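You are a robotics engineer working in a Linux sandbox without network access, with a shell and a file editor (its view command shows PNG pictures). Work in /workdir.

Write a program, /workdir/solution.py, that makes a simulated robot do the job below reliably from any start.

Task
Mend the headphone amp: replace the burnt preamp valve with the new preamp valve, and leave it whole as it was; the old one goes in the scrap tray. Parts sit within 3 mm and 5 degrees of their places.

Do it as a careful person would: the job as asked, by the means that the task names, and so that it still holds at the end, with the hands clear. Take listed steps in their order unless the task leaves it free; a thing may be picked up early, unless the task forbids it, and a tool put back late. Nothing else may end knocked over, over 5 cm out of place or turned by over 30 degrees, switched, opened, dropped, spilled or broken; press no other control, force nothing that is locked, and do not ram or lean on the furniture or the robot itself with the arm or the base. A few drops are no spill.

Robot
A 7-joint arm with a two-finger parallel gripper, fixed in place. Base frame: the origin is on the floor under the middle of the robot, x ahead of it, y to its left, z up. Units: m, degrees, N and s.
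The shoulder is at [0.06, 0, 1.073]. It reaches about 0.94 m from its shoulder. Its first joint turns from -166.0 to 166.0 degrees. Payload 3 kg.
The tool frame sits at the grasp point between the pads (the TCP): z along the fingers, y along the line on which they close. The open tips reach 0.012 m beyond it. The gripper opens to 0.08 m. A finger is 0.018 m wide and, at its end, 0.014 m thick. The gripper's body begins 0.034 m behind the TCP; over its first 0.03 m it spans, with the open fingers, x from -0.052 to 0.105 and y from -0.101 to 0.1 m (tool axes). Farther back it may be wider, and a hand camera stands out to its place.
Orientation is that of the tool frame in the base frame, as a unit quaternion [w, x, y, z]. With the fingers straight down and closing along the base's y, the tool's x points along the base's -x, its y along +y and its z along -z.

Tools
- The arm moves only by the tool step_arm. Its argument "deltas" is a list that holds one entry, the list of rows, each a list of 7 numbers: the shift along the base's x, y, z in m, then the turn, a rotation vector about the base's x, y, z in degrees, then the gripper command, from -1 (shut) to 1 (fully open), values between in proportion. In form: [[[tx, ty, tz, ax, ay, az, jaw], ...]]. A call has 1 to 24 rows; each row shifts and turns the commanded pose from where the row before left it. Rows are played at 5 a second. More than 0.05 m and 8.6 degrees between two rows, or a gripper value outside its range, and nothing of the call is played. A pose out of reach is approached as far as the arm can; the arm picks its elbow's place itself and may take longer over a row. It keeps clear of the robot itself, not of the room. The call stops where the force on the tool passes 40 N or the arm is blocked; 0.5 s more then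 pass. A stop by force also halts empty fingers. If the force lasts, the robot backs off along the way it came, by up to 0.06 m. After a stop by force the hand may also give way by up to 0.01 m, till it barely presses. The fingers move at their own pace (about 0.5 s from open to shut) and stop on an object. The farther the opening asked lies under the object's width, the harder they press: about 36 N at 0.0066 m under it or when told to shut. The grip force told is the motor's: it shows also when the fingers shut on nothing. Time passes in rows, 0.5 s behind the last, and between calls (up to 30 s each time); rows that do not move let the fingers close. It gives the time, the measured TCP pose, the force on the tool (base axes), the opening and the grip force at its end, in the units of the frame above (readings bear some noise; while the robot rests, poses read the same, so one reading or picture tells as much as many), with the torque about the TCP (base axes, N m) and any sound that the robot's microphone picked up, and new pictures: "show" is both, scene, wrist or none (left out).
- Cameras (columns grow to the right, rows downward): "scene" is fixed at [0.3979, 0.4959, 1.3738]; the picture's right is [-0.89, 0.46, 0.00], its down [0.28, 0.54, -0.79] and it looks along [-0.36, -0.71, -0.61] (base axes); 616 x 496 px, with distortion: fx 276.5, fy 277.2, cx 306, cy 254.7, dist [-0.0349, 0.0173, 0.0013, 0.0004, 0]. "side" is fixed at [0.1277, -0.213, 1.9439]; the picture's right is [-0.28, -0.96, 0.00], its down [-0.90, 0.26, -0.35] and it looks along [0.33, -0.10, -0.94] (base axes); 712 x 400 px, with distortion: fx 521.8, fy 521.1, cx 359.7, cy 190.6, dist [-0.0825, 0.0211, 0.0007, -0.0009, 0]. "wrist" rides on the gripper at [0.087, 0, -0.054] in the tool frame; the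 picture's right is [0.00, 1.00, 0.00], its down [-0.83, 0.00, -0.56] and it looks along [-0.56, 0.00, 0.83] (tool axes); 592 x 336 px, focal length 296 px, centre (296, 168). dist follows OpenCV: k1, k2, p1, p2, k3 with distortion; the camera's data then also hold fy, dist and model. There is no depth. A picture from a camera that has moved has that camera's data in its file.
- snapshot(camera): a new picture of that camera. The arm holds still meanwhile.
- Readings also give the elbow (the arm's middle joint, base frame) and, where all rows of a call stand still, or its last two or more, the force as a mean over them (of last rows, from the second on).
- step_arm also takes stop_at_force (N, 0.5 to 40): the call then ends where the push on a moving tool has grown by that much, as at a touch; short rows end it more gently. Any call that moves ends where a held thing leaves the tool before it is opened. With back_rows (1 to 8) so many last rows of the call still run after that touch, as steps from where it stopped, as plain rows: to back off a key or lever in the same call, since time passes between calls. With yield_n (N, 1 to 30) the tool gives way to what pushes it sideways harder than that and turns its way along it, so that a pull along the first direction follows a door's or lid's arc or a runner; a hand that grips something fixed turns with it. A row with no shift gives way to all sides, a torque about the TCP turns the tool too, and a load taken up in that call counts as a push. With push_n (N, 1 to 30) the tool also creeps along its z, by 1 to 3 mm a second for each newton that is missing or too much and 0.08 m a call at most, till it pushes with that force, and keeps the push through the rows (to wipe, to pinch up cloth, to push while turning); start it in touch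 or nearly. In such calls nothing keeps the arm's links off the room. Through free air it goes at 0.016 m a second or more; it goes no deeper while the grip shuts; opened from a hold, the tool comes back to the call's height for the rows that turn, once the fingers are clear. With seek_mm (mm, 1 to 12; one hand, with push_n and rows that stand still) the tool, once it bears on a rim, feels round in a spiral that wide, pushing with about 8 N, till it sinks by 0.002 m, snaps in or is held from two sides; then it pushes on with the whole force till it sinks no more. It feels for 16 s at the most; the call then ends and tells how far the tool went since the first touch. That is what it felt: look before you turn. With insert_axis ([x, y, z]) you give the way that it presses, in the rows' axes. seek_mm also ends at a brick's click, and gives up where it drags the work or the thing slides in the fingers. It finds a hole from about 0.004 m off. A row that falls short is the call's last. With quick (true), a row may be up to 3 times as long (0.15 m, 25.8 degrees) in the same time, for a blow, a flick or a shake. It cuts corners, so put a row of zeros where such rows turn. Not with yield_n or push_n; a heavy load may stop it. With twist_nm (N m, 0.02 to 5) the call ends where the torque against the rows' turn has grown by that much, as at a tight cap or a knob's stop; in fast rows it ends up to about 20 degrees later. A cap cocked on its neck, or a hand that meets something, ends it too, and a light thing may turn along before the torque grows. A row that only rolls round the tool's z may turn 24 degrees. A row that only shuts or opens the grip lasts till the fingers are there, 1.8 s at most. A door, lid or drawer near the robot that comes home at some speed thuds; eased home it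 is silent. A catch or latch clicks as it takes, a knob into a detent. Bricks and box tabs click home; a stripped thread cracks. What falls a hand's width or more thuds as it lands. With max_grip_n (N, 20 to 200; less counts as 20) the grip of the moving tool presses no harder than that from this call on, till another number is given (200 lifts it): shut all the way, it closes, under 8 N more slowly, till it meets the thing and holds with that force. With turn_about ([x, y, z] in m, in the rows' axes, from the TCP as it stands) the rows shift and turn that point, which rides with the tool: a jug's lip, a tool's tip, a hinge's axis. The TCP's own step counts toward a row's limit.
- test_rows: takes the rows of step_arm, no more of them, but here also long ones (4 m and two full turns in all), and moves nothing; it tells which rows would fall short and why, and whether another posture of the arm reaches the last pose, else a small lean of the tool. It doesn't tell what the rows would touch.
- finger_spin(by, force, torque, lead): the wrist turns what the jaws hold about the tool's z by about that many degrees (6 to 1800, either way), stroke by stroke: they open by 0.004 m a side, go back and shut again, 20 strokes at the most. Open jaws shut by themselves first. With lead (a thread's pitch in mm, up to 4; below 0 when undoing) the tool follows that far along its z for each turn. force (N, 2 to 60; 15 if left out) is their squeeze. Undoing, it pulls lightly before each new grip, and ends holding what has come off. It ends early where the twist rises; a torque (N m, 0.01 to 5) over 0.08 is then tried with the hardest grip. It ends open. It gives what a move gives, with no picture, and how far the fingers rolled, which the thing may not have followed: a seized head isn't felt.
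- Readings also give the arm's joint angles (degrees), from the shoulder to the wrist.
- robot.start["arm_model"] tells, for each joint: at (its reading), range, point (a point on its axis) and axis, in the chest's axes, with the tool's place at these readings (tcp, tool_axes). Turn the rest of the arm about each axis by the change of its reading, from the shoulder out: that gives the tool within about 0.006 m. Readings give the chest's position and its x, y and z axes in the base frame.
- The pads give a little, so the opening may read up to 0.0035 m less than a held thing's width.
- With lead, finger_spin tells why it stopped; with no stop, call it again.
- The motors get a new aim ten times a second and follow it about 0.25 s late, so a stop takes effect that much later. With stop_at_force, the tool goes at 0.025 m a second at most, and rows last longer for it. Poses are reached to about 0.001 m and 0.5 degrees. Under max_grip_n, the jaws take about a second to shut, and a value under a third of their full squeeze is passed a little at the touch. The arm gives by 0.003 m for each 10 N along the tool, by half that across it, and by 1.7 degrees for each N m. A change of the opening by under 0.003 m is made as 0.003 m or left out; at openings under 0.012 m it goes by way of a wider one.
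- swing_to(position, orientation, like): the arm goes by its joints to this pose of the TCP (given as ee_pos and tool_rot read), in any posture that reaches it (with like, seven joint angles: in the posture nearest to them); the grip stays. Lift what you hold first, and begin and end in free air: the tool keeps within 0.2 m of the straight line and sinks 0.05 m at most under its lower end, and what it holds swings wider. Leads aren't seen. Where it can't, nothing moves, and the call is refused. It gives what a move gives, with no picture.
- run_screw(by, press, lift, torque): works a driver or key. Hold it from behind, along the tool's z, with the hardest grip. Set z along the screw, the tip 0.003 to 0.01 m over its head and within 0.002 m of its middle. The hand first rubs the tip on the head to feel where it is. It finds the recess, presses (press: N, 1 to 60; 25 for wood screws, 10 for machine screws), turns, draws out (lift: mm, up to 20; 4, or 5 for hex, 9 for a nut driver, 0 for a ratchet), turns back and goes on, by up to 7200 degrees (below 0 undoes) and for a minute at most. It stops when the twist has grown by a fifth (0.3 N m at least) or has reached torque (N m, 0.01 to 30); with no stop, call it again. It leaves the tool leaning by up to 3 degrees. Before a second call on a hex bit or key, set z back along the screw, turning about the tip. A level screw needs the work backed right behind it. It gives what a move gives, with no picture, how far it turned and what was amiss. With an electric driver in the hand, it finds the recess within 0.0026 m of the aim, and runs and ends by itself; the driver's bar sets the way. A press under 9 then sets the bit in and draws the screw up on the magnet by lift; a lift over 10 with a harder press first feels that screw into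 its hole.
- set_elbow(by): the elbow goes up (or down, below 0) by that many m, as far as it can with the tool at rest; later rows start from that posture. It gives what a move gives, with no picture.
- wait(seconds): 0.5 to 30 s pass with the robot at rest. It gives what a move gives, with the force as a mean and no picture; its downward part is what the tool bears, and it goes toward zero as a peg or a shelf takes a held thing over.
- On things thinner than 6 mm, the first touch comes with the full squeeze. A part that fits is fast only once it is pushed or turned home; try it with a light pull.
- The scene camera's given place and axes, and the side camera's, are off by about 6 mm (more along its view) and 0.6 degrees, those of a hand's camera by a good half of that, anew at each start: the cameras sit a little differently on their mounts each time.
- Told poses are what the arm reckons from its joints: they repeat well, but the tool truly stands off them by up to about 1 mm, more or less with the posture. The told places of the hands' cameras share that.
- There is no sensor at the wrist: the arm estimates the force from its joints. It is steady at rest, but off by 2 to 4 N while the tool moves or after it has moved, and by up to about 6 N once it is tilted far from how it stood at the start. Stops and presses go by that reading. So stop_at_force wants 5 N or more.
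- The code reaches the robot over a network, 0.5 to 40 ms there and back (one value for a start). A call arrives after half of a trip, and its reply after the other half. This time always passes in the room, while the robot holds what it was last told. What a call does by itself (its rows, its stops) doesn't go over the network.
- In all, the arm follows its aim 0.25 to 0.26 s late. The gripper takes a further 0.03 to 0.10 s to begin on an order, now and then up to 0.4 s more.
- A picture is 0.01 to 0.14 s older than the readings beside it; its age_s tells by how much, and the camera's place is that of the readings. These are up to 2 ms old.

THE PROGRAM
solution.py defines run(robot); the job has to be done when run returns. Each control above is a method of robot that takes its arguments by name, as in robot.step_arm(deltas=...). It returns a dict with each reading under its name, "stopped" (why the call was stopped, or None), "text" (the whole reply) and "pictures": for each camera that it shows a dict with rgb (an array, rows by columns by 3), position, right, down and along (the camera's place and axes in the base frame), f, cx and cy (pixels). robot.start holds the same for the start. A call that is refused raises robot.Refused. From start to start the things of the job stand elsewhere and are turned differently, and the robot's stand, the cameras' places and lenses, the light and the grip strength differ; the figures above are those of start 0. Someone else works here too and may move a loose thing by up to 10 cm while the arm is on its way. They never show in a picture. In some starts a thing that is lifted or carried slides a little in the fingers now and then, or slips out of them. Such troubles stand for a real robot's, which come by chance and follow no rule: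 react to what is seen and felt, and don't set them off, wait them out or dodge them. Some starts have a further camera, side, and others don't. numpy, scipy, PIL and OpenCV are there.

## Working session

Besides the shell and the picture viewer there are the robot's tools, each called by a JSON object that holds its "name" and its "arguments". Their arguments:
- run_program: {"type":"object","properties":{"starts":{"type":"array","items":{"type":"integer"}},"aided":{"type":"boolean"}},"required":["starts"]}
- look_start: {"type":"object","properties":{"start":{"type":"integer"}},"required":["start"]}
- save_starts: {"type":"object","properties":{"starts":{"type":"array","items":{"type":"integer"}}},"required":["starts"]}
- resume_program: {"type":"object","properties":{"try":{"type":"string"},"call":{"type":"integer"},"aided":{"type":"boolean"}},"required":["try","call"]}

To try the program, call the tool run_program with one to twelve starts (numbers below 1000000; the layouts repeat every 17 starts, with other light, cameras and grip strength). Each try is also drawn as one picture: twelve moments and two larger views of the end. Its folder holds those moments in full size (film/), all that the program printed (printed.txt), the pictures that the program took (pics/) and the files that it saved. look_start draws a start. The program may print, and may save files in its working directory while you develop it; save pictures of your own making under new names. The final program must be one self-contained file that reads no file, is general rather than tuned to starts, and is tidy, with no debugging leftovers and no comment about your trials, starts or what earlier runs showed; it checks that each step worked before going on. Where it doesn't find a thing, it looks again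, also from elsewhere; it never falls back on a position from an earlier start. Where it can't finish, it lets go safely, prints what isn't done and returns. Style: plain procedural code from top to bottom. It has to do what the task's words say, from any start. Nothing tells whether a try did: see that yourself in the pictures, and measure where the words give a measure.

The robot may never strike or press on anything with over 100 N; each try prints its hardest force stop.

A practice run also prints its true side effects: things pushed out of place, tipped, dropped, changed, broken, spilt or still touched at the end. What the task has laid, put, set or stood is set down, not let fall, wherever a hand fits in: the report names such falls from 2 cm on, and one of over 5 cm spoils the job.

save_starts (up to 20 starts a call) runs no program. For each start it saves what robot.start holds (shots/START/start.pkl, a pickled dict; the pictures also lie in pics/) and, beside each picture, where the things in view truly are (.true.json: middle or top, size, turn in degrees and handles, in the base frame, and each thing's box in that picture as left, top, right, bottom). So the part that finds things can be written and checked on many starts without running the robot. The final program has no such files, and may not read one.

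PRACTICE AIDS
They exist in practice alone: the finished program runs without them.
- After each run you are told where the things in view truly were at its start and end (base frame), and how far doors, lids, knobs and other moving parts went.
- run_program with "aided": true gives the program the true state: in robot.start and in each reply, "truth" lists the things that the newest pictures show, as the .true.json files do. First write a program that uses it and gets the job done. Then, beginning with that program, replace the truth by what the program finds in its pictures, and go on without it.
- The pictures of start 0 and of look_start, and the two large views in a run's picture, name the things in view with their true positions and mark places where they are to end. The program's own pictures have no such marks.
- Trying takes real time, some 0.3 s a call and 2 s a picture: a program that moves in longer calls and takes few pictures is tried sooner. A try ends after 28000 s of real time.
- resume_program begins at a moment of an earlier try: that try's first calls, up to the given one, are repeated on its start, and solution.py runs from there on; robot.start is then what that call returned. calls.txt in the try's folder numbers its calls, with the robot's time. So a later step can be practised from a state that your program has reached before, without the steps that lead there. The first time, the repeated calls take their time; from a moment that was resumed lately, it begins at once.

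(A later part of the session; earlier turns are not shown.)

```bash
cd /workdir && cat src/c_arm.py src/d_look.py
```

```text
# ---------------------------------------------------------------- the arm

CRUISE = 1.05  # height at which the empty hand crosses the bench
SLOW_BELOW = 0.92  # height from which on it feels its way down
CELL = 0.005   # of the plan of the bench


def note(reply):
    w, *xyz = reply["tool_rot"]
    S["tool"] = pose(reply["ee_pos"], Rotation.from_quat([*xyz, w]).as_rotvec(degrees=True))
    S["gap"] = reply["finger_gap"]
    return reply


def forward(joints):
    """The tool's pose at these joint angles, with each joint's axis and place."""
    arm, T = S["arm"], pose(S["chest"])
    axes, points = [], []
    for axis, point, angle in zip(arm["axis"], arm["point"], joints - arm["at"]):
        axes.append(T[:3, :3] @ axis)
        points.append(carry(T, point))
        link = pose(turn=axis * angle)
        link[:3, 3] = point - link[:3, :3] @ point
        T = T @ link
    tool = pose(arm["tcp"])
    tool[:3, :3] = arm["tool_axes"].T
    return T @ tool, np.array(axes), np.array(points)


def posture(T):
    """The elbow-up joint angles for a pose of the tool, and their least distance from a stop."""
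    limits = S["arm"]["range"]
    joints = np.array([heading(T[:3, 3] - S["shoulder"]), 20, 0, 115, 0, 45, 0])
    twist = Rotation.from_matrix(forward(joints)[0][:3, :3].T @ T[:3, :3]).as_quat()
    joints[6] = 2 * heading(twist[[3, 2]])
    for _ in range(40):
        now, axes, points = forward(joints)
        error = np.r_[(T - now)[:3, 3], 0.3 * np.radians(turn_between(now, T))]
        J = np.vstack([np.cross(axes, now[:3, 3] - points).T, 0.3 * axes.T])
        J[:, 2] = 0
        change = J.T @ np.linalg.solve(J @ J.T + 1e-4 * np.eye(6), error)
        joints += np.degrees(change / max(1, np.abs(change).max() / 0.4))
        if np.linalg.norm(error) < 0.001:
            joints[6] = (joints[6] - limits[6].mean() + 180) % 360 - 180 + limits[6].mean()
            return joints, np.minimum(joints - limits[:, 0], limits[:, 1] - joints).min()
    return joints, 0


def play(rows, **options):
    """Play rows of the arm; tells why they were stopped, if they were."""
    for i in range(0, len(rows), 24):
        reply = note(S["robot"].step_arm(deltas=[rows[i:i + 24]], **options))
        if reply["stopped"]:
            return reply["stopped"]
    return None


def still(count):
    return [[0, 0, 0, 0, 0, 0, S["jaw"]]] * count


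def glide(*path, step=0.04, **options):
    """Move the tool in straight lines through these poses."""
    rows = []
    for A, B in zip((S["tool"],) + path, path):
        shift, turn = (B - A)[:3, 3], turn_between(A, B)
        count = int(max(np.linalg.norm(shift) / step, np.linalg.norm(turn) / 7)) + 1
        rows += [[*map(float, np.r_[shift, turn] / count), S["jaw"]]] * count
    return play(rows, **options)


def set_jaws(opening):
    S["jaw"] = float(np.clip(opening / 0.04 - 1, -1, 1))
    play(still(3), max_grip_n=30)


def at_cruise(T):
    return raised(T, max(0, CRUISE - T[2, 3]))


def route(goal, *vias):
    """Poses on the straight way to the goal, which turn as the joints would, clear of their stops."""
    start, end = posture(S["tool"])[0], posture(goal)[0]
    corners = np.array([S["tool"][:3, 3], *vias, goal[:3, 3]])
    way = np.r_[0, np.linalg.norm(np.diff(corners, axis=0), axis=1).cumsum()]
    path = []
    for share in np.linspace(0, 1, int(max(way[-1] / 0.015, np.abs(end - start).max() / 5)) + 2):
        path.append(forward(start + share * (end - start))[0])
        path[-1][:3, 3] = [np.interp(share * way[-1], way, line) for line in corners.T]
    return path


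def detour(start, end, heights):
    """The point by way of which the held thing passes over the least that stands on the bench."""
    reach = np.linalg.norm(S["plan"] - S["shoulder"][:2], axis=2)
    risk = cv2.dilate(heights, disc(0.05 if held() == "guard" else 0.01)) - TABLE + (np.abs(reach - 0.6) > 0.2)
    spots = plan_grid((0, 0), 0.3, 0.03).reshape(-1, 2)
    vias = (start + end) / 2 + np.c_[spots, np.zeros(len(spots))]
    cost = sum(np.linalg.norm(vias - tip, axis=1) * (0.02 + risk[cells(tip + share * (vias - tip))])
               for tip in (start, end) for share in np.linspace(0, 1, 20))
    return vias[np.argmin(cost + 1e-3 * np.linalg.norm(spots, axis=1))]


def travel(goal):
    """Rise, swing over into the elbow-up posture for the goal, and come down."""
    there = at_cruise(goal)
    stopped = glide(at_cruise(S["tool"])) if S["tool"][2, 3] < CRUISE - 0.005 else None
    if not stopped:
        *xyz, w = Rotation.from_matrix(there[:3, :3]).as_quat().tolist()
        try:
            stopped = note(S["robot"].swing_to(position=there[:3, 3].tolist(), orientation=[w, *xyz],
                                               like=posture(there)[0].tolist()))["stopped"]
        except S["robot"].Refused:
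            stopped = glide(*route(there))
    check_arrival(goal, stopped or glide(goal))


def ferry(goal, over_deck=False):
    """Carry the held thing to over a pose of the tool, gently and no higher than it takes to clear the rest.

    The way between the socket and the amp's front is level, and is known to clear the amp.
    """
    heights = skyline([held()] + riding_on("amp") * over_deck)
    path = route(goal) if over_deck else route(goal, detour(S["tool"][:3, 3], goal[:3, 3], heights))
    swept = [wires(wrist_at(T) + hand_at(T, S["gap"]) + [(held(), where(held(), T))]) for T in path]
    lifts = np.array([0.02 + np.max(heights[cells(p)] - p[:, 2]) for p in swept]).clip(0 if over_deck else None)
    lifts[[0, -1]] = lifts[[0, -1]].clip(0)
    levels, steps = lifts + [T[2, 3] for T in path], np.arange(len(path))
    levels = np.max(levels - 0.015 * (np.abs(steps - steps[:, None]) - 1).clip(0), axis=1)
    path = [raised(T, z - T[2, 3]) for T, z in zip(path, levels)]
    check_arrival(path[-1], glide(*path, step=0.022))


def check_arrival(goal, stopped):
    check_hold()
    if stopped:
        raise Trouble(f"the arm was {stopped}")
    if np.linalg.norm((goal - S["tool"])[:3, 3]) > 0.01 or np.linalg.norm(turn_between(S["tool"], goal)) > 4:
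        raise Trouble("the arm fell short")


def check_hold():
    """If what was held has left the fingers, note where that happened."""
    name = held()
    if name and S["gap"] < S["width"] - 0.006:
        PLACE[name] = ("room", where(name))
        doubt(name)
        raise Trouble(f"the {TITLE[name]} slipped out of the fingers")


# ---------------------------------------------------------------- room to move

def wire(model):
    """Points along the edges of a model."""
    return np.vstack([np.linspace(a, b, int(np.linalg.norm(b - a) / s["radius"] * 10) + 2)
                      for s in model for a, b in s["ends"]])


WIRE = {name: wire(MODEL[name]) for name in ("wrist", "hand", "jaw", *SEAT)}


def hand_at(tool, opening):
    return [("hand", tool)] + [("jaw", tool @ yawed(a) @ pose((0, opening / 2, 0))) for a in (0, 180)]


def wrist_at(tool):
    _, axes, points = forward(posture(tool)[0])
    return [("wrist", pose(points[5], Rotation.align_vectors(axes[5], UP)[0].as_rotvec(degrees=True)))]


def wires(bodies):
    return np.vstack([carry(T, WIRE[name]) for name, T in bodies])


def distance_to(bodies, points, limit):
    """The least distance from points to bodies (below 0 inside one), up to a limit."""
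    for name, T in bodies:
        own = carry(inv(T), points)
        own = own[((own > POINTS[name].min(0) - limit) & (own < POINTS[name].max(0) + limit)).all(1)]
        for s in MODEL[name] if len(own) else ():
            near = own[np.linalg.norm(own - s["centre"], axis=1) < s["radius"] + limit]
            if len(near):
                limit = min(limit, (near @ s["planes"][:, :3].T + s["planes"][:, 3]).max(1).min())
    return limit


def chart(views):
    """Add to the plan of the bench where it has been seen, and where seen bare."""
    for view in views:
        bench, _, in_view = backdrop(view, riding_on("tool")[1:])
        seen = on_plane(view, np.dstack([bench * in_view, in_view]), S["plan"], TABLE)
        S["chart"] = np.maximum(S["chart"], seen)
    bare, seen = np.moveaxis(cv2.blur(S["chart"], (3, 3)), 2, 0)
    S["bare"] = bare > 0.4
    S["blocked"] = cv2.morphologyEx(((seen > 0.5) & ~S["bare"]).astype(np.uint8),
                                    cv2.MORPH_OPEN, np.ones((27, 27)))


def cells(points):
    """The rows and columns of the plan's cells under these points."""
    return tuple(np.rint((points[:, :2] - S["plan"][0, 0]) / CELL).astype(int).clip(0, len(S["plan"]) - 1).T)


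def disc(radius):
    return cv2.getStructuringElement(cv2.MORPH_ELLIPSE, (2 * round(radius / CELL) + 1,) * 2)


def relief(names):
    """Per cell of the plan, the height that these things reach there, or 0."""
    heights = np.zeros(S["plan"].shape[:2], np.float32)
    for name in names:
        for s in MODEL[name]:
            points = carry(where(name), s["points"])
            rim = cv2.convexHull(np.int32(cells(points)[::-1]).T.copy())
            heights = np.maximum(heights, cv2.fillConvexPoly(0 * heights, rim, points[:, 2].max()))
    return heights


def bench_top():
    """The cells of the plan that may lie on the bench."""
    wide = cv2.morphologyEx(np.uint8(S["bare"]), cv2.MORPH_OPEN, disc(0.02)) | (relief(FIXTURES) > 0)
    return cv2.morphologyEx(wide, cv2.MORPH_CLOSE, disc(0.04)) > 0


def skyline(apart_from):
    """Per cell of the plan, the height to keep above; whatever is neither known nor bare is given 12 cm."""
    unknown = cv2.dilate(relief(PLACE), disc(0.06)) == 0
    strange = cv2.morphologyEx(np.uint8(unknown & ~S["bare"]), cv2.MORPH_OPEN, disc(0.01))
    heights = np.maximum(relief(set(PLACE) - set(apart_from)), TABLE + np.where(strange, 0.12, 0.012))
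    return cv2.dilate(heights, disc(0.015))


def overhang(points):
    """The share of these points that lie low over something large that is not the bare bench."""
    off_amp = np.linalg.norm(points[:, :2] - middle("amp")[:2], axis=1) > 0.2
    return np.mean(S["blocked"][cells(points)] * (points[:, 2] < CRUISE - 0.03) * off_amp)


def room_around(parts, apart_from, wanted):
    """The least gap, up to 4 cm, from parts of the arm to bench and things; 0 if less than wanted."""
    points = wires(parts)
    others = [(n, where(n)) for n in PLACE if n not in (apart_from, held())]
    room = min(points[:, 2].min() - TABLE, 0.04)
    if room > wanted:
        room = distance_to(others, points, room)
    if room > wanted:
        room = distance_to(parts, np.vstack([carry(T, POINTS[n]) for n, T in others]), room)
    return room * (room > wanted)


def awkwardness(tool, opening, apart_from=None, wanted=0.0015):
    """A cost for coming down to a pose of the hand; infinite if it would touch or is out of reach."""
    parts = hand_at(tool, opening)
    room = room_around(parts, apart_from, wanted)
    margin = min(posture(T)[1] for T in (tool, at_cruise(tool))) if room else 0
    way_down = [("hand", raised(tool, height)) for height in (0.02, 0.05)]
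    if margin < 10 or not room_around(way_down + wrist_at(tool), apart_from, 0.005):
        return np.inf
    bumps = sum(np.linalg.norm((B - tool)[:2, 3]) < 0.02 and np.linalg.norm(turn_between(B, tool)) < 25
                for B in S["bumps"])
    return 0.008 / room + 30 / margin + 30 * overhang(wires(parts)) + 5 * bumps


# ---------------------------------------------------------------- looking

# The agreement with close pictures from which on a thing counts as found.
CONVINCING = dict(amp=0.4, tray=0.4, board=0.5, guard=0.35, shield=0.33, new=0.35, old=0.3)


def photograph():
    picture = note(S["robot"].step_arm(deltas=[still(2)], show="wrist"))["pictures"]["wrist"]
    axes = np.column_stack([picture[key] for key in ("right", "down", "along")])
    tool, rgb = S["tool"].copy(), picture["rgb"].astype(np.float32)
    tool[:3, :3] = Rotation.from_matrix(axes @ MOUNT[:3, :3].T).as_matrix()
    return dict(rgb=rgb, tones=tones(rgb), tool=tool, gap=S["gap"], f=picture["f"],
                centre=np.array([picture["cx"], picture["cy"]]) - 0.5)


def aimed(target, distance, bearing, dip):
    """The pose of the tool whose camera looks at the target along this bearing and dip."""
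    cam = pose(target) @ yawed(bearing) @ pose(turn=(0, 90 + dip, 0)) @ pose((0, 0, -distance))
    return cam @ yawed(90) @ inv(MOUNT)


def pictures_from(stations):
    if not held():
        S["jaw"] = 1.0
    views = []
    for tool in stations:
        travel(tool)
        views.append(photograph())
    return views


def survey(shift=0):
    """Pictures of the whole bench from high up."""
    bearings = sorted(np.arange(-54, 55, 36) + shift, reverse=bool(S["tool"][1, 3] > 0))
    spots = [carry(yawed(b), (0.58 + shift / 300, 0, TABLE)) + S["shoulder"] * (1, 1, 0) for b in bearings]
    S["survey"] = pictures_from([aimed(spot, 0.52, b, 75) for spot, b in zip(spots, bearings)])
    if "bench colour" not in S:
        learn_bench_colour(S["survey"])
    chart(S["survey"])


def close_views(target, count, distance):
    """Pictures of a place from bearings far apart; with no distance given, from cruising height."""
    stations = []
    for bearing in range(0, 360, 20):
        highest = (CRUISE + 0.055 - target[2]) / np.sin(np.radians(60))
        for far in np.linspace(distance, highest, 4) if distance and not held() else [highest]:
            tool = aimed(target, far, bearing, 60)
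            cost = awkwardness(tool, 0.08, wanted=0.03)
            if cost < 2.5:
                stations.append((cost + 5 * far, bearing, tool))
                break
    if len(stations) < count:
        return []

    def demerit(choice):
        apart = np.radians([a[1] - b[1] for a, b in itertools.combinations(choice, 2)])
        return sum(map(first, choice)) + np.sum(1 / (0.05 + np.sin(apart / 2) ** 2) + 2 * np.cos(apart) ** 2)

    chosen = [tool for _, _, tool in min(itertools.combinations(stations, count), key=demerit)]
    wrist = posture(S["tool"])[0][6]
    views = pictures_from(sorted(chosen, key=lambda tool: posture(tool)[0][6], reverse=bool(wrist > -45)))
    chart(views)
    return views


def calibrate(views):
    """Find how the camera sits on the hand, from pictures of the amp from afar and from near."""
    if agreement("amp", views, ON_BENCH, (9, 7, 5, 3, 2, 2), True) > CONVINCING["amp"]:
        views = views + close_views(middle("amp"), 4, 0.23)
        if agreement("amp", views, ON_BENCH, (5, 3, 2, 2, 2), True) > CONVINCING["amp"]:
            return True
    S["mount"] = MOUNT
    return False


def examine(name, trusted):
    """Look where a thing is thought to be, and round about; tells whether it was found.

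    The hand only goes low for a look at a place where the thing has been seen.
    """
    uncalibrated = S["mount"] is MOUNT
    for _ in range(4):
        aim = middle(name)
        views = close_views(aim, 2 if name in FIXTURES and not uncalibrated else 3,
                            0.24 if trusted and name not in FIXTURES else None)
        if not views:
            return False
        trials = [trial(name, views, where(name))]
        if trials[0][0] < CONVINCING[name] + 0.12:
            trials += [trial(name, views, where(frame) @ home) for frame, home in HOMES.get(name, ())]
            trials += recognise(name, views, aim, 0.16 if name in FIXTURES else 0.25)
        score, T = max(trials, key=first)
        PLACE[name] = ("room", T)
        centred = np.linalg.norm(middle(name) - aim) < 0.05
        if centred and uncalibrated:
            return calibrate(views)
        if score < CONVINCING[name] * (1 if centred else 0.4):
            return False
        if centred and (trusted or name in FIXTURES):
            return True
        trusted = score > CONVINCING[name]
    return False


def guesses(name):
    """Where to look for a thing, and whether that is a place of the job: near first, then everywhere."""
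    known = bool(PLACE[name][1][:3, 3].any())
    centre, radius = (middle(name), 0.5) if known else (S["shoulder"] + (0.45, 0, 0), 0.8)
    if known:
        yield where(name), True
    elif name == "new":
        yield recognise(name, S["survey"], middle("board"), 0.16)[0][1], True
    tried = []
    for shift in (None, 12, -12)[known:]:
        if shift is not None:
            survey(shift)
        found = recognise(name, S["survey"], centre, radius, 8)
        for score, T in found:
            if score > found[0][0] / 2 and all(np.linalg.norm((T - F)[:3, 3]) > 0.08 for F in tried):
                tried.append(T)
                yield T, False


def sits(name, home):
    """Whether a part is at this pose, but for turns that leave it looking the same."""
    off = inv(home) @ where(name)
    twist = np.degrees(abs(off[1, 0])) if name == "guard" else 0
    return np.linalg.norm(carry(off, MIDDLE[name]) - MIDDLE[name]) < 0.002 and max(lean(off), twist) < 3.5


def locate(name):
    """Find a thing afresh, and note what it sits on or in."""
    before, across = PLACE[name], where(name)[:3, 0]
    for T, trusted in guesses(name):
        PLACE[name] = ("room", T)
        if examine(name, trusted):
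            break
    else:
        PLACE[name] = before
        raise Trouble(f"the {TITLE[name]} is not to be found")
    S["unsure"].remove(name)
    if name == "guard" and where(name)[:3, 0] @ across < 0:
        PLACE[name] = ("room", where(name) @ yawed(180))
    for frame, home in HOMES.get(name, ()):
        if sits(name, where(frame) @ home):
            PLACE[name] = (frame, home)
    if name == "old" and (np.abs(carry(inv(where("tray")), middle(name))) < (0.048, 0.043, 0.035)).all():
        PLACE[name] = ("tray", inv(where("tray")) @ where(name))


def still_there(name, view):
    """Check a thing against a last picture before the hand goes down, and refine its place."""
    before = PLACE[name]
    score = agreement(name, [view], ON_BENCH, (6, 4, 2, 2))
    if score < 0.7 * CONVINCING[name] or np.linalg.norm((PLACE[name][1] - before[1])[:3, 3]) > 0.005:
        PLACE[name] = before
        doubt(name)
        raise Trouble(f"the {TITLE[name]} is not where it was")


def check_in_fingers(name, view):
    """Find how the held thing sits in the fingers: as it was gripped, or slid down or swung round."""
    gripped = PLACE[name][1]
    down = -view["tool"][2, :3]
    trials = []
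    for drop, swing in itertools.product((0, 0.005, 0.01, 0.015), (0, -4, 4, -8, 8, -14, 14)):
        PLACE[name] = ("tool", pose(down * (drop, 0, drop), (0, swing, 0)) @ gripped)
        score = agreement(name, [view], IN_FINGERS)
        trials.append((score - 0.1 * bool(trials) - 0.003 * abs(swing) - 3 * drop, PLACE[name]))
        if trials[0][0] > 0.55:
            break
    PLACE[name] = max(trials, key=first)[1]
```

```bash
cd /workdir && cat src/e_job.py; cat dev.py; cat tmp/ed.py
```

```text
# ---------------------------------------------------------------- planning a move

PLAY = 0.008  # how much wider than a thing the fingers open
GRIP = dict(shield=(0.061, 0.0156), old=(0.046, 0.0105), new=(0.046, 0.0105))  # height to hold at, radius


def hold(height, tilt=0, back=0):
    """The tool's pose in a thing's frame: at this height, leaning from its axis, and set back from it."""
    return pose((-back, 0, height), (0, 180 - tilt, 0))


def width(name, grasp):
    if name == "guard":
        return 0.0432 if abs(grasp[0, 1]) > 0.5 else 0.0116
    across, length = (0.0312, 0.066) if name == "shield" else (0.021, 0.06)
    return length if abs(grasp[2, 1]) > 0.5 else across


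def grasps(name, place):
    """Ways to hold a thing, the easiest first, each with a cost.

    It is taken from the top, or slanted to stand it up; just to lay it down, also across or by its ends.
    """
    if name == "guard":
        return ([(0, yawed(a) @ hold(0.107)) for a in (0, 180)]
                + [(3 + abs(tilt - 45) / 45, yawed(a) @ hold(0.107, tilt))
                   for tilt in (45, 60, 0, 90, 105) for a in (90, 270)])
    top, radius = GRIP[name]
    ways = [(0, yawed(a) @ hold(top)) for a in range(0, 360, 15 if name == "shield" else 360)]
    ways += [(2 + 50 * down, hold(top - down, tilt, 0.0175 - radius))
             for tilt in (40, 45, 50) for down in (0.004, 0.011)]
    if place not in ("lying", "tray"):
        return sorted(ways, key=first)
    for tilt, height, shallow, turn in itertools.product(
            (65, 90, 115, 135), np.arange(0.007, top + 0.008, 0.0035), (0, 0.002, 0.004), (0, 180)):
        slant, along = abs(tilt - 90), abs(height - top / 2 - 0.005)
        if slant < 30 or height < 0.015:
            ways.append((2 + slant / 20 + 5000 * along ** 2 + 700 * shallow,
                         hold(height, tilt, max(0, 0.0145 + slant / 8000 - radius) + shallow) @ yawed(turn)))
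    for aside, shallow, turn in itertools.product((0, -0.004, 0.004), (0, 0.002), (90, 270)):
        grasp = hold(0.033 if name == "shield" else 0.03, 90, 0.004 + shallow) @ pose((0, aside, 0)) @ yawed(turn)
        ways.append((6 + 200 * abs(aside) + 700 * shallow, grasp))
    return sorted(ways, key=first)


def spun(name):
    """The poses of a round thing that differ only by a spin, the first with its y axis level."""
    T = where(name)
    if name == "guard" or (name == "shield" and lean(T) < 30):
        return [T]
    level = heading(-T[2, :2]) if lean(T) > 30 else 0
    return [T @ yawed(level + a) for a in range(0, 360, 15)]


def work_centre():
    return np.mean([middle("amp"), middle("board")], axis=0)


def putting_costs(name, goals, grasp):
    """For each goal that the hand has room for: a cost, the wrist's angle and the goal.

    The hand had best lean toward the work.
    """
    costs = []
    for goal in goals:
        tool = goal @ grasp
        cost = awkwardness(tool, width(name, grasp) + PLAY, name)
        if np.isfinite(cost):
            outward = -tool[:2, 2] @ unit((goal[:3, 3] - work_centre())[:2])
            costs.append((cost + outward, posture(tool)[0][6], goal))
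    return costs


def best_goal(costs, tool):
    """The cost of, and the goal at, the easiest putting down for a hand that comes from this pose."""
    wrist = posture(tool)[0][6]
    return min(((cost + abs(angle - wrist) / 150, goal) for cost, angle, goal in costs),
               key=first, default=(np.inf, None))


def plan(name, place):
    """The cost, the thing's pose and the grasp of the best way to take it so that it can be put at a place."""
    best, goals = (np.inf, None, None), goals_for(name, place)
    for cost, grasp in grasps(name, place):
        if cost + 2 > best[0]:
            break
        picks = [(cost + awkwardness(T @ grasp, width(name, grasp) + PLAY, name), T) for T in spun(name)]
        picks = [pick for pick in picks if pick[0] < best[0]]
        costs = putting_costs(name, goals, grasp) if picks else []
        for pick, T in picks:
            best = min(best, (pick + best_goal(costs, T @ grasp)[0], T, grasp), key=first)
    return best


def porch(T):
    """A pose over the socket, drawn out level to just beyond the amp's front."""
    return pose(where("amp")[:3, :3] @ (0, -0.085, 0)) @ T


def free_spots(name):
    """Places on the bare bench with room around them, those near the thing and within the work first."""
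    def apart(point):
        return np.linalg.norm(S["plan"] - point[:2], axis=2)

    free = S["bare"] & (relief(set(PLACE) - {name}) == 0)
    for spot in S["shunned"] + [porch(where("amp"))[:3, 3]]:
        free &= apart(spot) > 0.02
    room = cv2.distanceTransform(np.uint8(free), cv2.DIST_L2, 5) * CELL
    spokes = np.moveaxis(S["plan"] - S["shoulder"][:2], 2, 0)
    bearings = [heading(middle(fixture) - S["shoulder"]) for fixture in FIXTURES]
    outside = np.abs(heading(spokes) - heading(spokes).clip(min(bearings), max(bearings)))
    merit = (np.minimum(room, 0.14 if name == "guard" else 0.1) - 0.02 * outside
             - 0.7 * np.abs(np.hypot(*spokes) - 0.57).clip(0.11) - 0.12 * apart(middle(name)))
    merit[room < np.ptp(POINTS[name], axis=0).max() / 2 + 0.015] = -np.inf
    while merit.max() > -0.4:
        spot = S["plan"][np.unravel_index(merit.argmax(), merit.shape)]
        merit[apart(spot) < 0.04] = -np.inf
        yield pose((*spot, 0))


def goals_for(name, place):
    """The poses in which a thing may be put at a place."""
    turns = [yawed(a) for a in range(0, 360, 15)]
    if place == "amp":
        return [where("amp") @ HOMES[name][0][1] @ T for T in (turns if name == "new" else turns[:1])]
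    if place == "board":
        return [where("board") @ HOLDER @ T for T in turns]
    if place == "tray":
        return [where("tray") @ T @ resting(name, (0, tilt, 0), 0.004) for T in turns for tilt in (40, 90)]
    side = 90 * np.sign(where(name)[2, 1])
    slanted = yawed(-side) @ hold(0.107, 45) if name == "guard" else hold(GRIP[name][0], 45, 0.007)
    stance = resting(name, (0, 0, 0) if place == "aside" else (side, 0, 0) if name == "guard" else (0, 90, 0))
    needs = [(grasps(name, place)[0][1], 3)] if place == "aside" else []
    if place == "lying" or lean(where(name)) > 30:
        needs.append((slanted, 7))
    for spot in free_spots(name):
        goals = [spot @ T @ stance for T in turns]
        for grasp, limit in needs:
            costs = putting_costs(name, goals, grasp)
            least = min(map(first, costs), default=limit)
            goals = [goal for cost, _, goal in costs if least < limit and (place == "aside" or cost < least + 1)]
        if goals:
            return goals
    raise Trouble("there is no free place on the bench")


# ---------------------------------------------------------------- taking and putting

def line_up(tool):
    """Bring the tool exactly to a pose that it is close to."""
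    for _ in range(2):
        if np.linalg.norm((tool - S["tool"])[:3, 3]) > 0.0003 or np.linalg.norm(turn_between(S["tool"], tool)) > 0.3:
            glide(tool)


def feel_down(tool, step):
    """Lower the tool toward a pose till it touches; a stop counts once it comes again at the same height."""
    for _ in range(4):
        before = S["tool"][2, 3]
        stopped = glide(tool, step=step, stop_at_force=7)
        check_hold()
        if not stopped or before - S["tool"][2, 3] < 0.002 or (S["tool"] - tool)[2, 3] < 0.004:
            break
        step = min(step, 0.003)
    return (S["tool"] - tool)[2, 3] < 0.004


def reach_for(name, tool):
    """Lower the empty hand gently; a pose at which it meets something is avoided from then on."""
    if not feel_down(tool, 0.01):
        S["bumps"].append(tool)
        doubt(name)
        raise Trouble(f"the hand met something on the way to the {TITLE[name]}")


def take(name, T, grasp):
    """Grip a thing, which is at pose T, and lift it."""
    frame = PLACE[name][0]
    PLACE[name] = (frame, inv(where(frame)) @ T)
    rise = carry(T, POINTS[name])[:, 2].max() + 0.04 - (T @ grasp)[2, 3]
    S["jaw"], S["width"] = 1.0, width(name, grasp)
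    travel(raised(T @ grasp, max(rise, SLOW_BELOW - (T @ grasp)[2, 3])))
    reach_for(name, raised(T @ grasp, rise))
    still_there(frame if frame in ("amp", "board") else name, photograph())
    tool = where(name) @ grasp
    set_jaws(S["width"] + PLAY)
    line_up(raised(tool, rise))
    reach_for(name, tool)
    set_jaws(0)
    if abs(S["gap"] - S["width"] + 0.001) > 0.0035:
        doubt(name)
        set_jaws(max(S["gap"], S["width"]) + PLAY)
        raise Trouble(f"the fingers did not close on the {TITLE[name]}")
    over_socket = np.linalg.norm((where(name) - where("amp"))[:2, 3]) < 0.03
    in_hand = inv(S["tool"]) @ where(name)
    in_hand[1, 3] -= carry(in_hand, (0, 0, grasp[2, 3]))[1]
    PLACE[name] = ("tool", in_hand)
    stopped = glide(raised(S["tool"], HEADROOM[name] if over_socket else 0.02), step=0.01, stop_at_force=25)
    check_hold()
    if stopped:
        let_go(name)
        raise Trouble(f"the {TITLE[name]} does not come free")
    if over_socket:
        ferry(porch(S["tool"]), over_deck=True)


def let_go(name):
    PLACE[name] = ("room", where(name))
    S["unsure"].add(name)
    set_jaws(S["width"] + PLAY)
    glide(raised(S["tool"], 0.04), step=0.01)


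def push_home(tool, force):
    """Push the held part straight down into its seat; if it bears on the rim, feel for the hole."""
    for attempt in range(3):
        short = (S["tool"] - tool)[2, 3]
        if short > 0.012 or (short < 0.0015 and (attempt or force < 10)):
            break
        if attempt == 1 and short > 0.0055:
            play(still(5), push_n=9, seek_mm=4, insert_axis=[0, 0, -1])
        glide(raised(S["tool"], -short - force / 1100), step=0.002, stop_at_force=force + 3 * attempt)
        check_hold()


def lower(name, place, tool):
    """Lower the held thing till it stands at its place, pushed home if that is a seat; tells whether it does."""
    if feel_down(raised(tool, 0.012), 0.01):
        glide(raised(tool, -0.002), step=0.002, stop_at_force=6)
        check_hold()
    if place in ("amp", "board"):
        push_home(tool, 22 if (name, place) == ("new", "amp") else 8)
    return (S["tool"] - tool)[2, 3] < (0.004 if place in ("amp", "board") else 0.01)


def put(name, place):
    """Carry the held thing to a place, set it down and let go."""
    frame = place if place in FIXTURES else "room"
    cost, goal = best_goal(putting_costs(name, goals_for(name, place), inv(PLACE[name][1])), S["tool"])
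    if np.isinf(cost):
        S["bound for"] = "aside" if place == "amp" and name in COVERS else "lying"
        raise Trouble(f"the hand has no room to put the {TITLE[name]} down")
    goal = inv(where(frame)) @ goal

    def tool():
        return where(frame) @ goal @ inv(PLACE[name][1])

    def look():
        view = photograph()
        check_hold()
        check_in_fingers(name, view)
        if frame != "room":
            still_there(frame, view)

    rise = HEADROOM[name] if place == "amp" else 0.035
    if place == "amp" and np.linalg.norm((tool() - S["tool"])[:2, 3]) > 0.02:
        ferry(porch(raised(tool(), rise)))
        look()
    ferry(raised(tool(), rise), over_deck=place == "amp")
    for _ in range(2):
        look()
        line_up(raised(tool(), max(rise, (S["tool"] - tool())[2, 3])))
        if lower(name, place, tool()):
            let_go(name)
            if place == "aside" and lean(S["tool"]) > 165:
                S["unsure"].remove(name)
            return
        glide(raised(S["tool"], rise), step=0.01)
    if frame == "room":
        S["shunned"].append(goal[:2, 3])
    else:
        S["unsure"].add(frame)
        S["bound for"] = "aside" if name in COVERS else "lying"
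    raise Trouble(f"the {TITLE[name]} does not go down into place")


def ways_toward(name, place):
    """A move, then moves that make it easier: to a free spot first, or a loose neighbour out of the way."""
    yield name, place
    if name in COVERS and place == "amp":
        yield name, "aside"
    if name in ROUND or lean(where(name)) > 30:
        yield name, "lying"
    for cover in COVERS:
        if cover != name and PLACE[cover][0] == "room" and np.linalg.norm(middle(cover) - middle(name)) < 0.15:
            S["shunned"].append(middle(cover))
            doubt(name)
            yield cover, "aside"


def move(name, place):
    """Take a thing to a place, or do what brings that nearer."""
    if not held():
        plans = []
        for way in ways_toward(name, place):
            plans.append((*plan(*way), way))
            if plans[-1][0] < 13:
                break
        cost, T, grasp, (name, S["bound for"]) = min(plans, key=first)
        if np.isinf(cost):
            doubt(name)
            raise Trouble(f"the hand has no room to take the {TITLE[name]}")
        take(name, T, grasp)
    put(name, S["bound for"])


# ---------------------------------------------------------------- the job

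ENDS = (("old", "tray"), ("new", "amp"), ("shield", "amp"), ("guard", "amp"))


def undone():
    return [(name, place) for name, place in ENDS if PLACE[name][0] != place]


def next_move():
    """The next thing to move and its place, from where everything is now."""
    if held():
        return held(), S["bound for"]
    name, place = undone()[0]
    for cover in COVERS:
        if cover == name:
            break
        if lean(where(cover)) > 10 or where(cover)[2, 3] > TABLE + 0.004:
            name, place = cover, "aside"
            break
    if lean(where("new")) > 30 and (PLACE["guard"][0] == "amp" or name in ("old", "new")):
        return "new", "board"
    return name, "aside" if place == "amp" and lean(where(name)) > 30 else place


def withdraw():
    """Set down whatever is still held, and take the hand up."""
    name = held()
    if name:
        try:
            put(name, "aside" if name in COVERS else "lying")
        except Trouble:
            if held():
                glide(raised(S["tool"], TABLE - carry(where(name), POINTS[name])[:, 2].min()), step=0.005, stop_at_force=6)
                let_go(name)
    glide(at_cruise(S["tool"]))


def run(robot):
    start = note(robot.start)
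    arm = {key: np.array(value) for key, value in start["arm_model"].items()}
    chest = np.array(start["chest position"])
    bench = plan_grid((0.4, 0), 0.9, CELL)
    S.update(robot=robot, arm=arm, chest=chest, shoulder=chest + arm["point"][1], mount=MOUNT, jaw=1.0,
             plan=bench, chart=np.zeros(bench.shape, np.float32), shunned=[], bumps=[], unsure={*FIXTURES, "new"})
    PLACE.update({name: ("room", np.eye(4)) for name in (*FIXTURES, "new")})
    PLACE.update({name: HOMES[name][0] for name in ("old", "shield", "guard")})
    for _ in range(30):
        try:
            if "survey" not in S:
                survey()
            for name in (*FIXTURES, "guard", "shield", "old", "new"):
                if name in S["unsure"] and (not held() or name == S["bound for"]):
                    locate(name)
            if not undone():
                break
            move(*next_move())
        except Trouble as trouble:
            print(f"Looking again: {trouble}.")
    withdraw()
    for name, place in undone():
        print(f"Not done: the {TITLE[name]} is not in its place at the {TITLE[place]}.")
    if not undone():
        print("The amp is mended.")


# ================================================================ practice only
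import pickle, sys, time, traceback
np.set_printoptions(precision=1, suppress=True, linewidth=200)
LOG = open('log.txt', 'w')
def log(*a):
    print(f"[{S.get('t',0):6.1f} c{S.get('calls',0)}]", *a, file=LOG, flush=True)
TRUE_NAME = dict(guard='valve guard', shield='valve shield', new='new preamp valve', old='burnt preamp valve', amp='headphone amp')
def _note(reply, f=note):
    S['t'] = reply['t']; S['reply'] = reply; S['calls'] = S.get('calls', -1) + 1
    if reply.get('stopped'): log('   STOP', reply['stopped'][:110].replace('the force on the tool changed by as much as was asked','touch').split('; the comm')[0], 'z', reply['ee_pos'][2], 'F', reply['force'], 'gap', reply['finger_gap'])
    if reply.get('sound'): log('   SOUND', reply['sound'])
    return f(reply)
note = _note
def _photo(f=photograph):
    v = f(); n = S['n'] = S.get('n', -1) + 1; v['n'] = n
    if S['t'] > 1100 + 200 * S.get('drops', 0): raise RuntimeError('too long')
    v['truth'] = S['reply'].get('truth'); S['last view'] = v
    d = {k: x for k, x in v.items() if k not in ('tones', 'rgb')}; d['rgb'] = v['rgb'].astype('u1')
    d['PLACE'] = dict(PLACE); d['mount'] = S['mount']; d['bench'] = S.get('bench colour')
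    pickle.dump(d, open(f'v{n:03d}.pkl', 'wb'))
    return v
photograph = _photo
def terr(name, views):
    for v in views[::-1]:
        for t in v.get('truth') or []:
            if t['name'] == TRUE_NAME.get(name) and name != 'amp':
                T = where(name, v['tool']); c = carry(T, (0, 0, dict(guard=.0555, shield=.033).get(name, .030)))
                return f"err {(c - t['centre']) * 1000} lean {lean(T):.1f}/{t['tilt']}"
    return ''
def _agree(name, views, slack, *a, f=agreement, **k):
    b = where(name); r = f(name, views, slack, *a, **k)
    if not S.get('quiet'):
        log('  agree', name, [v['n'] for v in views], f'{r:.2f} col {colour_match(name, views):.2f} moved', (carry(where(name), MIDDLE[name]) - carry(b, MIDDLE[name])) * 1000, turn_between(b, where(name)), terr(name, views))
    return r
agreement = _agree
def _rec(name, views, *a, f=recognise, **k):
    S['quiet'] = True; r = f(name, views, *a, **k); S['quiet'] = False
    log('  recognise', name, [v['n'] for v in views], [(round(s, 2), *np.rint(carry(T, MIDDLE[name]) * 1000).astype(int).tolist()) for s, T in r[:4]])
    return r
recognise = _rec
def _cif(name, view, f=check_in_fingers):
    b = PLACE[name][1]; S['quiet'] = True; f(name, view); a = PLACE[name]; sc = agreement(name, [view], (.001,) * 6, (2,)); PLACE[name] = a; S['quiet'] = False; d = a[1] @ inv(b)
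    log('  in hand', name, view['n'], f'{sc:.2f}', d[:3, 3] * 1000, f'{turn_between(np.eye(4), d)[1]:.1f}', terr(name, [view]))
check_in_fingers = _cif
def _locate(name, f=locate):
    log('locate', name); f(name); log('  found', name, PLACE[name][0], middle(name) * 1000, f'lean {lean(where(name)):.1f} yaw {heading(where(name)[:3,0]):.1f}')
    if name == 'amp': log('  mount', (inv(MOUNT) @ S['mount'])[:3, 3] * 1000, turn_between(np.eye(4), inv(MOUNT) @ S['mount']) * 10)
locate = _locate
def _plan(name, place, f=plan):
    t = time.process_time(); r = f(name, place)
    log('  plan', name, place, f'{r[0]:.1f} {time.process_time() - t:.1f}s', *([r[2][:3, 3] * 1000, f'tilt {180 - lean(r[2]):.0f} hand {180 - lean(r[1] @ r[2]):.0f}', posture(r[1] @ r[2])[0].round()] if r[1] is not None else []))
    return r
plan = _plan
def state(): return f"tcp {S['tool'][:3,3]*1000} F {S['reply']['force']} gap {S['gap']} gf {S['reply']['gripper_force']} J {np.rint(S['reply']['joint angles']).astype(int)}"
def _take(name, *a, f=take):
    log('take', name); f(name, *a); log('  lifted', state())
take = _take
def _put(name, place, f=put):
    log('put', name, place); f(name, place)
put = _put
def _let(name, f=let_go):
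    log('  let go', name, 'foot', where(name)[:3, 3] * 1000, state()); f(name)
let_go = _let
def _play(rows, f=play, **k):
    r = f(rows, **k)
    if 'push_n' in k: log('  push', S['reply']['text'][:260].replace('\n', ' | '))
    return r
play = _play
def _ferry(goal, over_deck=False, f=ferry):
    j = np.rint(S['reply']['joint angles']).astype(int); t = S['t']; S['top'] = 0; f(goal, over_deck)
    log(f"  ferried {S['t'] - t:.0f}s top {S['top']:.3f}", j, '->', np.rint(S['reply']['joint angles']).astype(int), 'want', posture(goal)[0].round().astype(int))
ferry = _ferry
def _glide(*path, f=glide, **k):
    if held(): S['top'] = max([S.get('top', 0)] + [carry(where(held(), T), POINTS[held()])[:, 2].min() - TABLE for T in path])
    return f(*path, **k)
glide = _glide
DROP = {}
def _move(name, place, f=move):
    rng = S.setdefault('rng', np.random.default_rng(int(S['survey'][0]['rgb'].sum()) + SEED))
    key = ('tried', name, place); S['fuse'] = None
    if key not in S and rng.random() < DROP.get(name, 0): S['fuse'] = int(rng.integers(*dict(guard=(8, 32), shield=(6, 25)).get(name, (2, 40))))
    S[key] = True; f(name, place); S['fuse'] = None
move = _move
def _play2(rows, f=play, **k):
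    if held() and S.get('fuse') is not None and np.abs(np.array(rows)[:, :6]).sum() > 0:
        n = S['fuse']
        if n >= len(rows): S['fuse'] -= len(rows)
        else:
            S['fuse'] = None; S['drops'] = S.get('drops', 0) + 1; name = held()
            f(rows[:n] + [r[:6] + [1.0] for r in rows[n:n + 3]], **k); S['jaw'] = 1.0; f(still(2)); S['gap'] = 0
            log('DROP', name, 'foot', where(name)[:3, 3] * 1000, 'amp frame', (inv(where('amp')) @ where(name))[:3, 3] * 1000)
            return 'dropped'
    return f(rows, **k)
play = _play2
SEED = 0
_T = Trouble
class Trouble(Exception):
    def __init__(self, m):
        log('TROUBLE', m[:60], '|', state()); super().__init__(m); S['nt'] = S.get('nt', 0) + 1
        if S['nt'] > 4 + S.get('drops', 0) or S['t'] > 1000 + 200 * S.get('drops', 0): raise RuntimeError('too many')
def _run(robot, f=run):
    try: f(robot)
    except Exception: log(traceback.format_exc()); print('CRASH', traceback.format_exc()[-300:])
    log('end', f'cpu {time.process_time():.0f}')
run = _run
def sub(f,a,b):
    s=open(f).read(); assert s.count(a)==1,(f,a,s.count(a)); open(f,'w').write(s.replace(a,b))
```

```bash
cd /workdir && for f in src/*.py; do awk -v f=$f 'length>104{print f":"NR": ("length") "$0}' $f; done; awk 'length>100' final.py | wc -l
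```

```text
src/a_models.py:200: (108) HOMES = {name: [("amp", pose((0, 0, SEAT[name])))] + [("board", HOLDER)] * (name == "new") for name in SEAT}
src/a_models.py:215: (106) STANCES = dict(amp=[(resting("amp"), 360)], tray=[(resting("tray"), 180)], board=[(resting("board"), 90)],
src/b_vision.py:70: (105)             length = np.linalg.norm(np.diff(project(view, cam, ends), axis=1)[:, 0], axis=1).clip(0, 900)
src/b_vision.py:108: (111)         votes = cv2.GaussianBlur(peaks, (9, 1), 2)[rows, np.rint(2 * (shifts @ normals.T + reach)).astype(int)]
src/b_vision.py:135: (106)             ((project(view, view["tool"] @ mounted(x), carry(where(frame, view["tool"]) @ placed(x), own))
src/b_vision.py:155: (108)             x = x - np.linalg.solve(weighted @ J + np.diag(slack ** -2.0), weighted @ miss + x / slack ** 2)
src/b_vision.py:202: (105)     """Per pixel: how well the bench, and how well these things explain it; whether the hand hides it."""
src/b_vision.py:284: (105)             like = np.maximum(bench, things) if key == "around" else (1 - np.maximum(bench, things)) ** 2
src/b_vision.py:290: (106)         return seen.max(0) if key == "around" else seen.sum(0) / np.maximum(seen.sum(0)[..., 1:], overlap)
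src/b_vision.py:320: (106)         blacks.append(np.float32(likeness(view["tones"], "black") * (1 - bench) * (1 - things) * in_view))
src/b_vision.py:330: (105)             lines = cv2.GaussianBlur(black, (0, 0), blur) - cv2.GaussianBlur(black, (0, 0), 3 * blur + 3)
src/b_vision.py:335: (115)     dark = sum(on_plane(view, cv2.blur(black, (25, 25)), grid, TABLE + 0.04) for view, black in zip(views, blacks))
src/b_vision.py:344: (111)         tries = x[:, None] + chance.normal(size=(len(x), 16, 6)) * (0.0012, 0.0012, 0.0012, 2.5, 0.6, 1) * blur
src/c_arm.py:98: (111)     risk = cv2.dilate(heights, disc(0.05 if held() == "guard" else 0.01)) - TABLE + (np.abs(reach - 0.6) > 0.2)
src/c_arm.py:121: (109)     """Carry the held thing to over a pose of the tool, gently and no higher than it takes to clear the rest.
src/c_arm.py:128: (112)     lifts = np.array([0.02 + np.max(heights[cells(p)] - p[:, 2]) for p in swept]).clip(0 if over_deck else None)
src/c_arm.py:140: (109)     if np.linalg.norm((goal - S["tool"])[:3, 3]) > 0.01 or np.linalg.norm(turn_between(S["tool"], goal)) > 4:
src/c_arm.py:203: (109)     return tuple(np.rint((points[:, :2] - S["plan"][0, 0]) / CELL).astype(int).clip(0, len(S["plan"]) - 1).T)
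src/c_arm.py:228: (108)     """Per cell of the plan, the height to keep above; whatever is neither known nor bare is given 12 cm."""
src/d_look.py:37: (107)     spots = [carry(yawed(b), (0.58 + shift / 300, 0, TABLE)) + S["shoulder"] * (1, 1, 0) for b in bearings]
src/d_look.py:60: (109)         return sum(map(first, choice)) + np.sum(1 / (0.05 + np.sin(apart / 2) ** 2) + 2 * np.cos(apart) ** 2)
src/d_look.py:64: (106)     views = pictures_from(sorted(chosen, key=lambda tool: posture(tool)[0][6], reverse=bool(wrist > -45)))
src/d_look.py:109: (105)     """Where to look for a thing, and whether that is a place of the job: near first, then everywhere."""
src/d_look.py:131: (106)     return np.linalg.norm(carry(off, MIDDLE[name]) - MIDDLE[name]) < 0.002 and max(lean(off), twist) < 3.5
src/d_look.py:150: (105)     if name == "old" and (np.abs(carry(inv(where("tray")), middle(name))) < (0.048, 0.043, 0.035)).all():
src/e_job.py:6: (106) GRIP = dict(shield=(0.061, 0.0156), old=(0.046, 0.0105), new=(0.046, 0.0105))  # height to hold at, radius
src/e_job.py:10: (106)     """The tool's pose in a thing's frame: at this height, leaning from its axis, and set back from it."""
src/e_job.py:24: (105)     It is taken from the top, or slanted to stand it up; just to lay it down, also across or by its ends.
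src/e_job.py:41: (109)                          hold(height, tilt, max(0, 0.0145 + slant / 8000 - radius) + shallow) @ yawed(turn)))
src/e_job.py:43: (114)         grasp = hold(0.033 if name == "shield" else 0.03, 90, 0.004 + shallow) @ pose((0, aside, 0)) @ yawed(turn)
src/e_job.py:84: (111)     """The cost, the thing's pose and the grasp of the best way to take it so that it can be put at a place."""
src/e_job.py:89: (105)         picks = [(cost + awkwardness(T @ grasp, width(name, grasp) + PLAY, name), T) for T in spun(name)]
src/e_job.py:103: (105)     """Places on the bare bench with room around them, those near the thing and within the work first."""
src/e_job.py:131: (107)         return [where("tray") @ T @ resting(name, (0, tilt, 0), 0.004) for T in turns for tilt in (40, 90)]
src/e_job.py:134: (110)     stance = resting(name, (0, 0, 0) if place == "aside" else (side, 0, 0) if name == "guard" else (0, 90, 0))
src/e_job.py:143: (113)             goals = [goal for cost, _, goal in costs if least < limit and (place == "aside" or cost < least + 1)]
src/e_job.py:154: (117)         if np.linalg.norm((tool - S["tool"])[:3, 3]) > 0.0003 or np.linalg.norm(turn_between(S["tool"], tool)) > 0.3:
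src/e_job.py:159: (109)     """Lower the tool toward a pose till it touches; a stop counts once it comes again at the same height."""
src/e_job.py:200: (108)     stopped = glide(raised(S["tool"], HEADROOM[name] if over_socket else 0.02), step=0.01, stop_at_force=25)
src/e_job.py:229: (113)     """Lower the held thing till it stands at its place, pushed home if that is a seat; tells whether it does."""
src/e_job.py:280: (108)     """A move, then moves that make it easier: to a free spot first, or a loose neighbour out of the way."""
src/e_job.py:287: (111)         if cover != name and PLACE[cover][0] == "room" and np.linalg.norm(middle(cover) - middle(name)) < 0.15:
src/e_job.py:342: (123)                 glide(raised(S["tool"], TABLE - carry(where(name), POINTS[name])[:, 2].min()), step=0.005, stop_at_force=6)
src/e_job.py:353: (114)              plan=bench, chart=np.zeros(bench.shape, np.float32), shunned=[], bumps=[], unsure={*FIXTURES, "new"})
78
```

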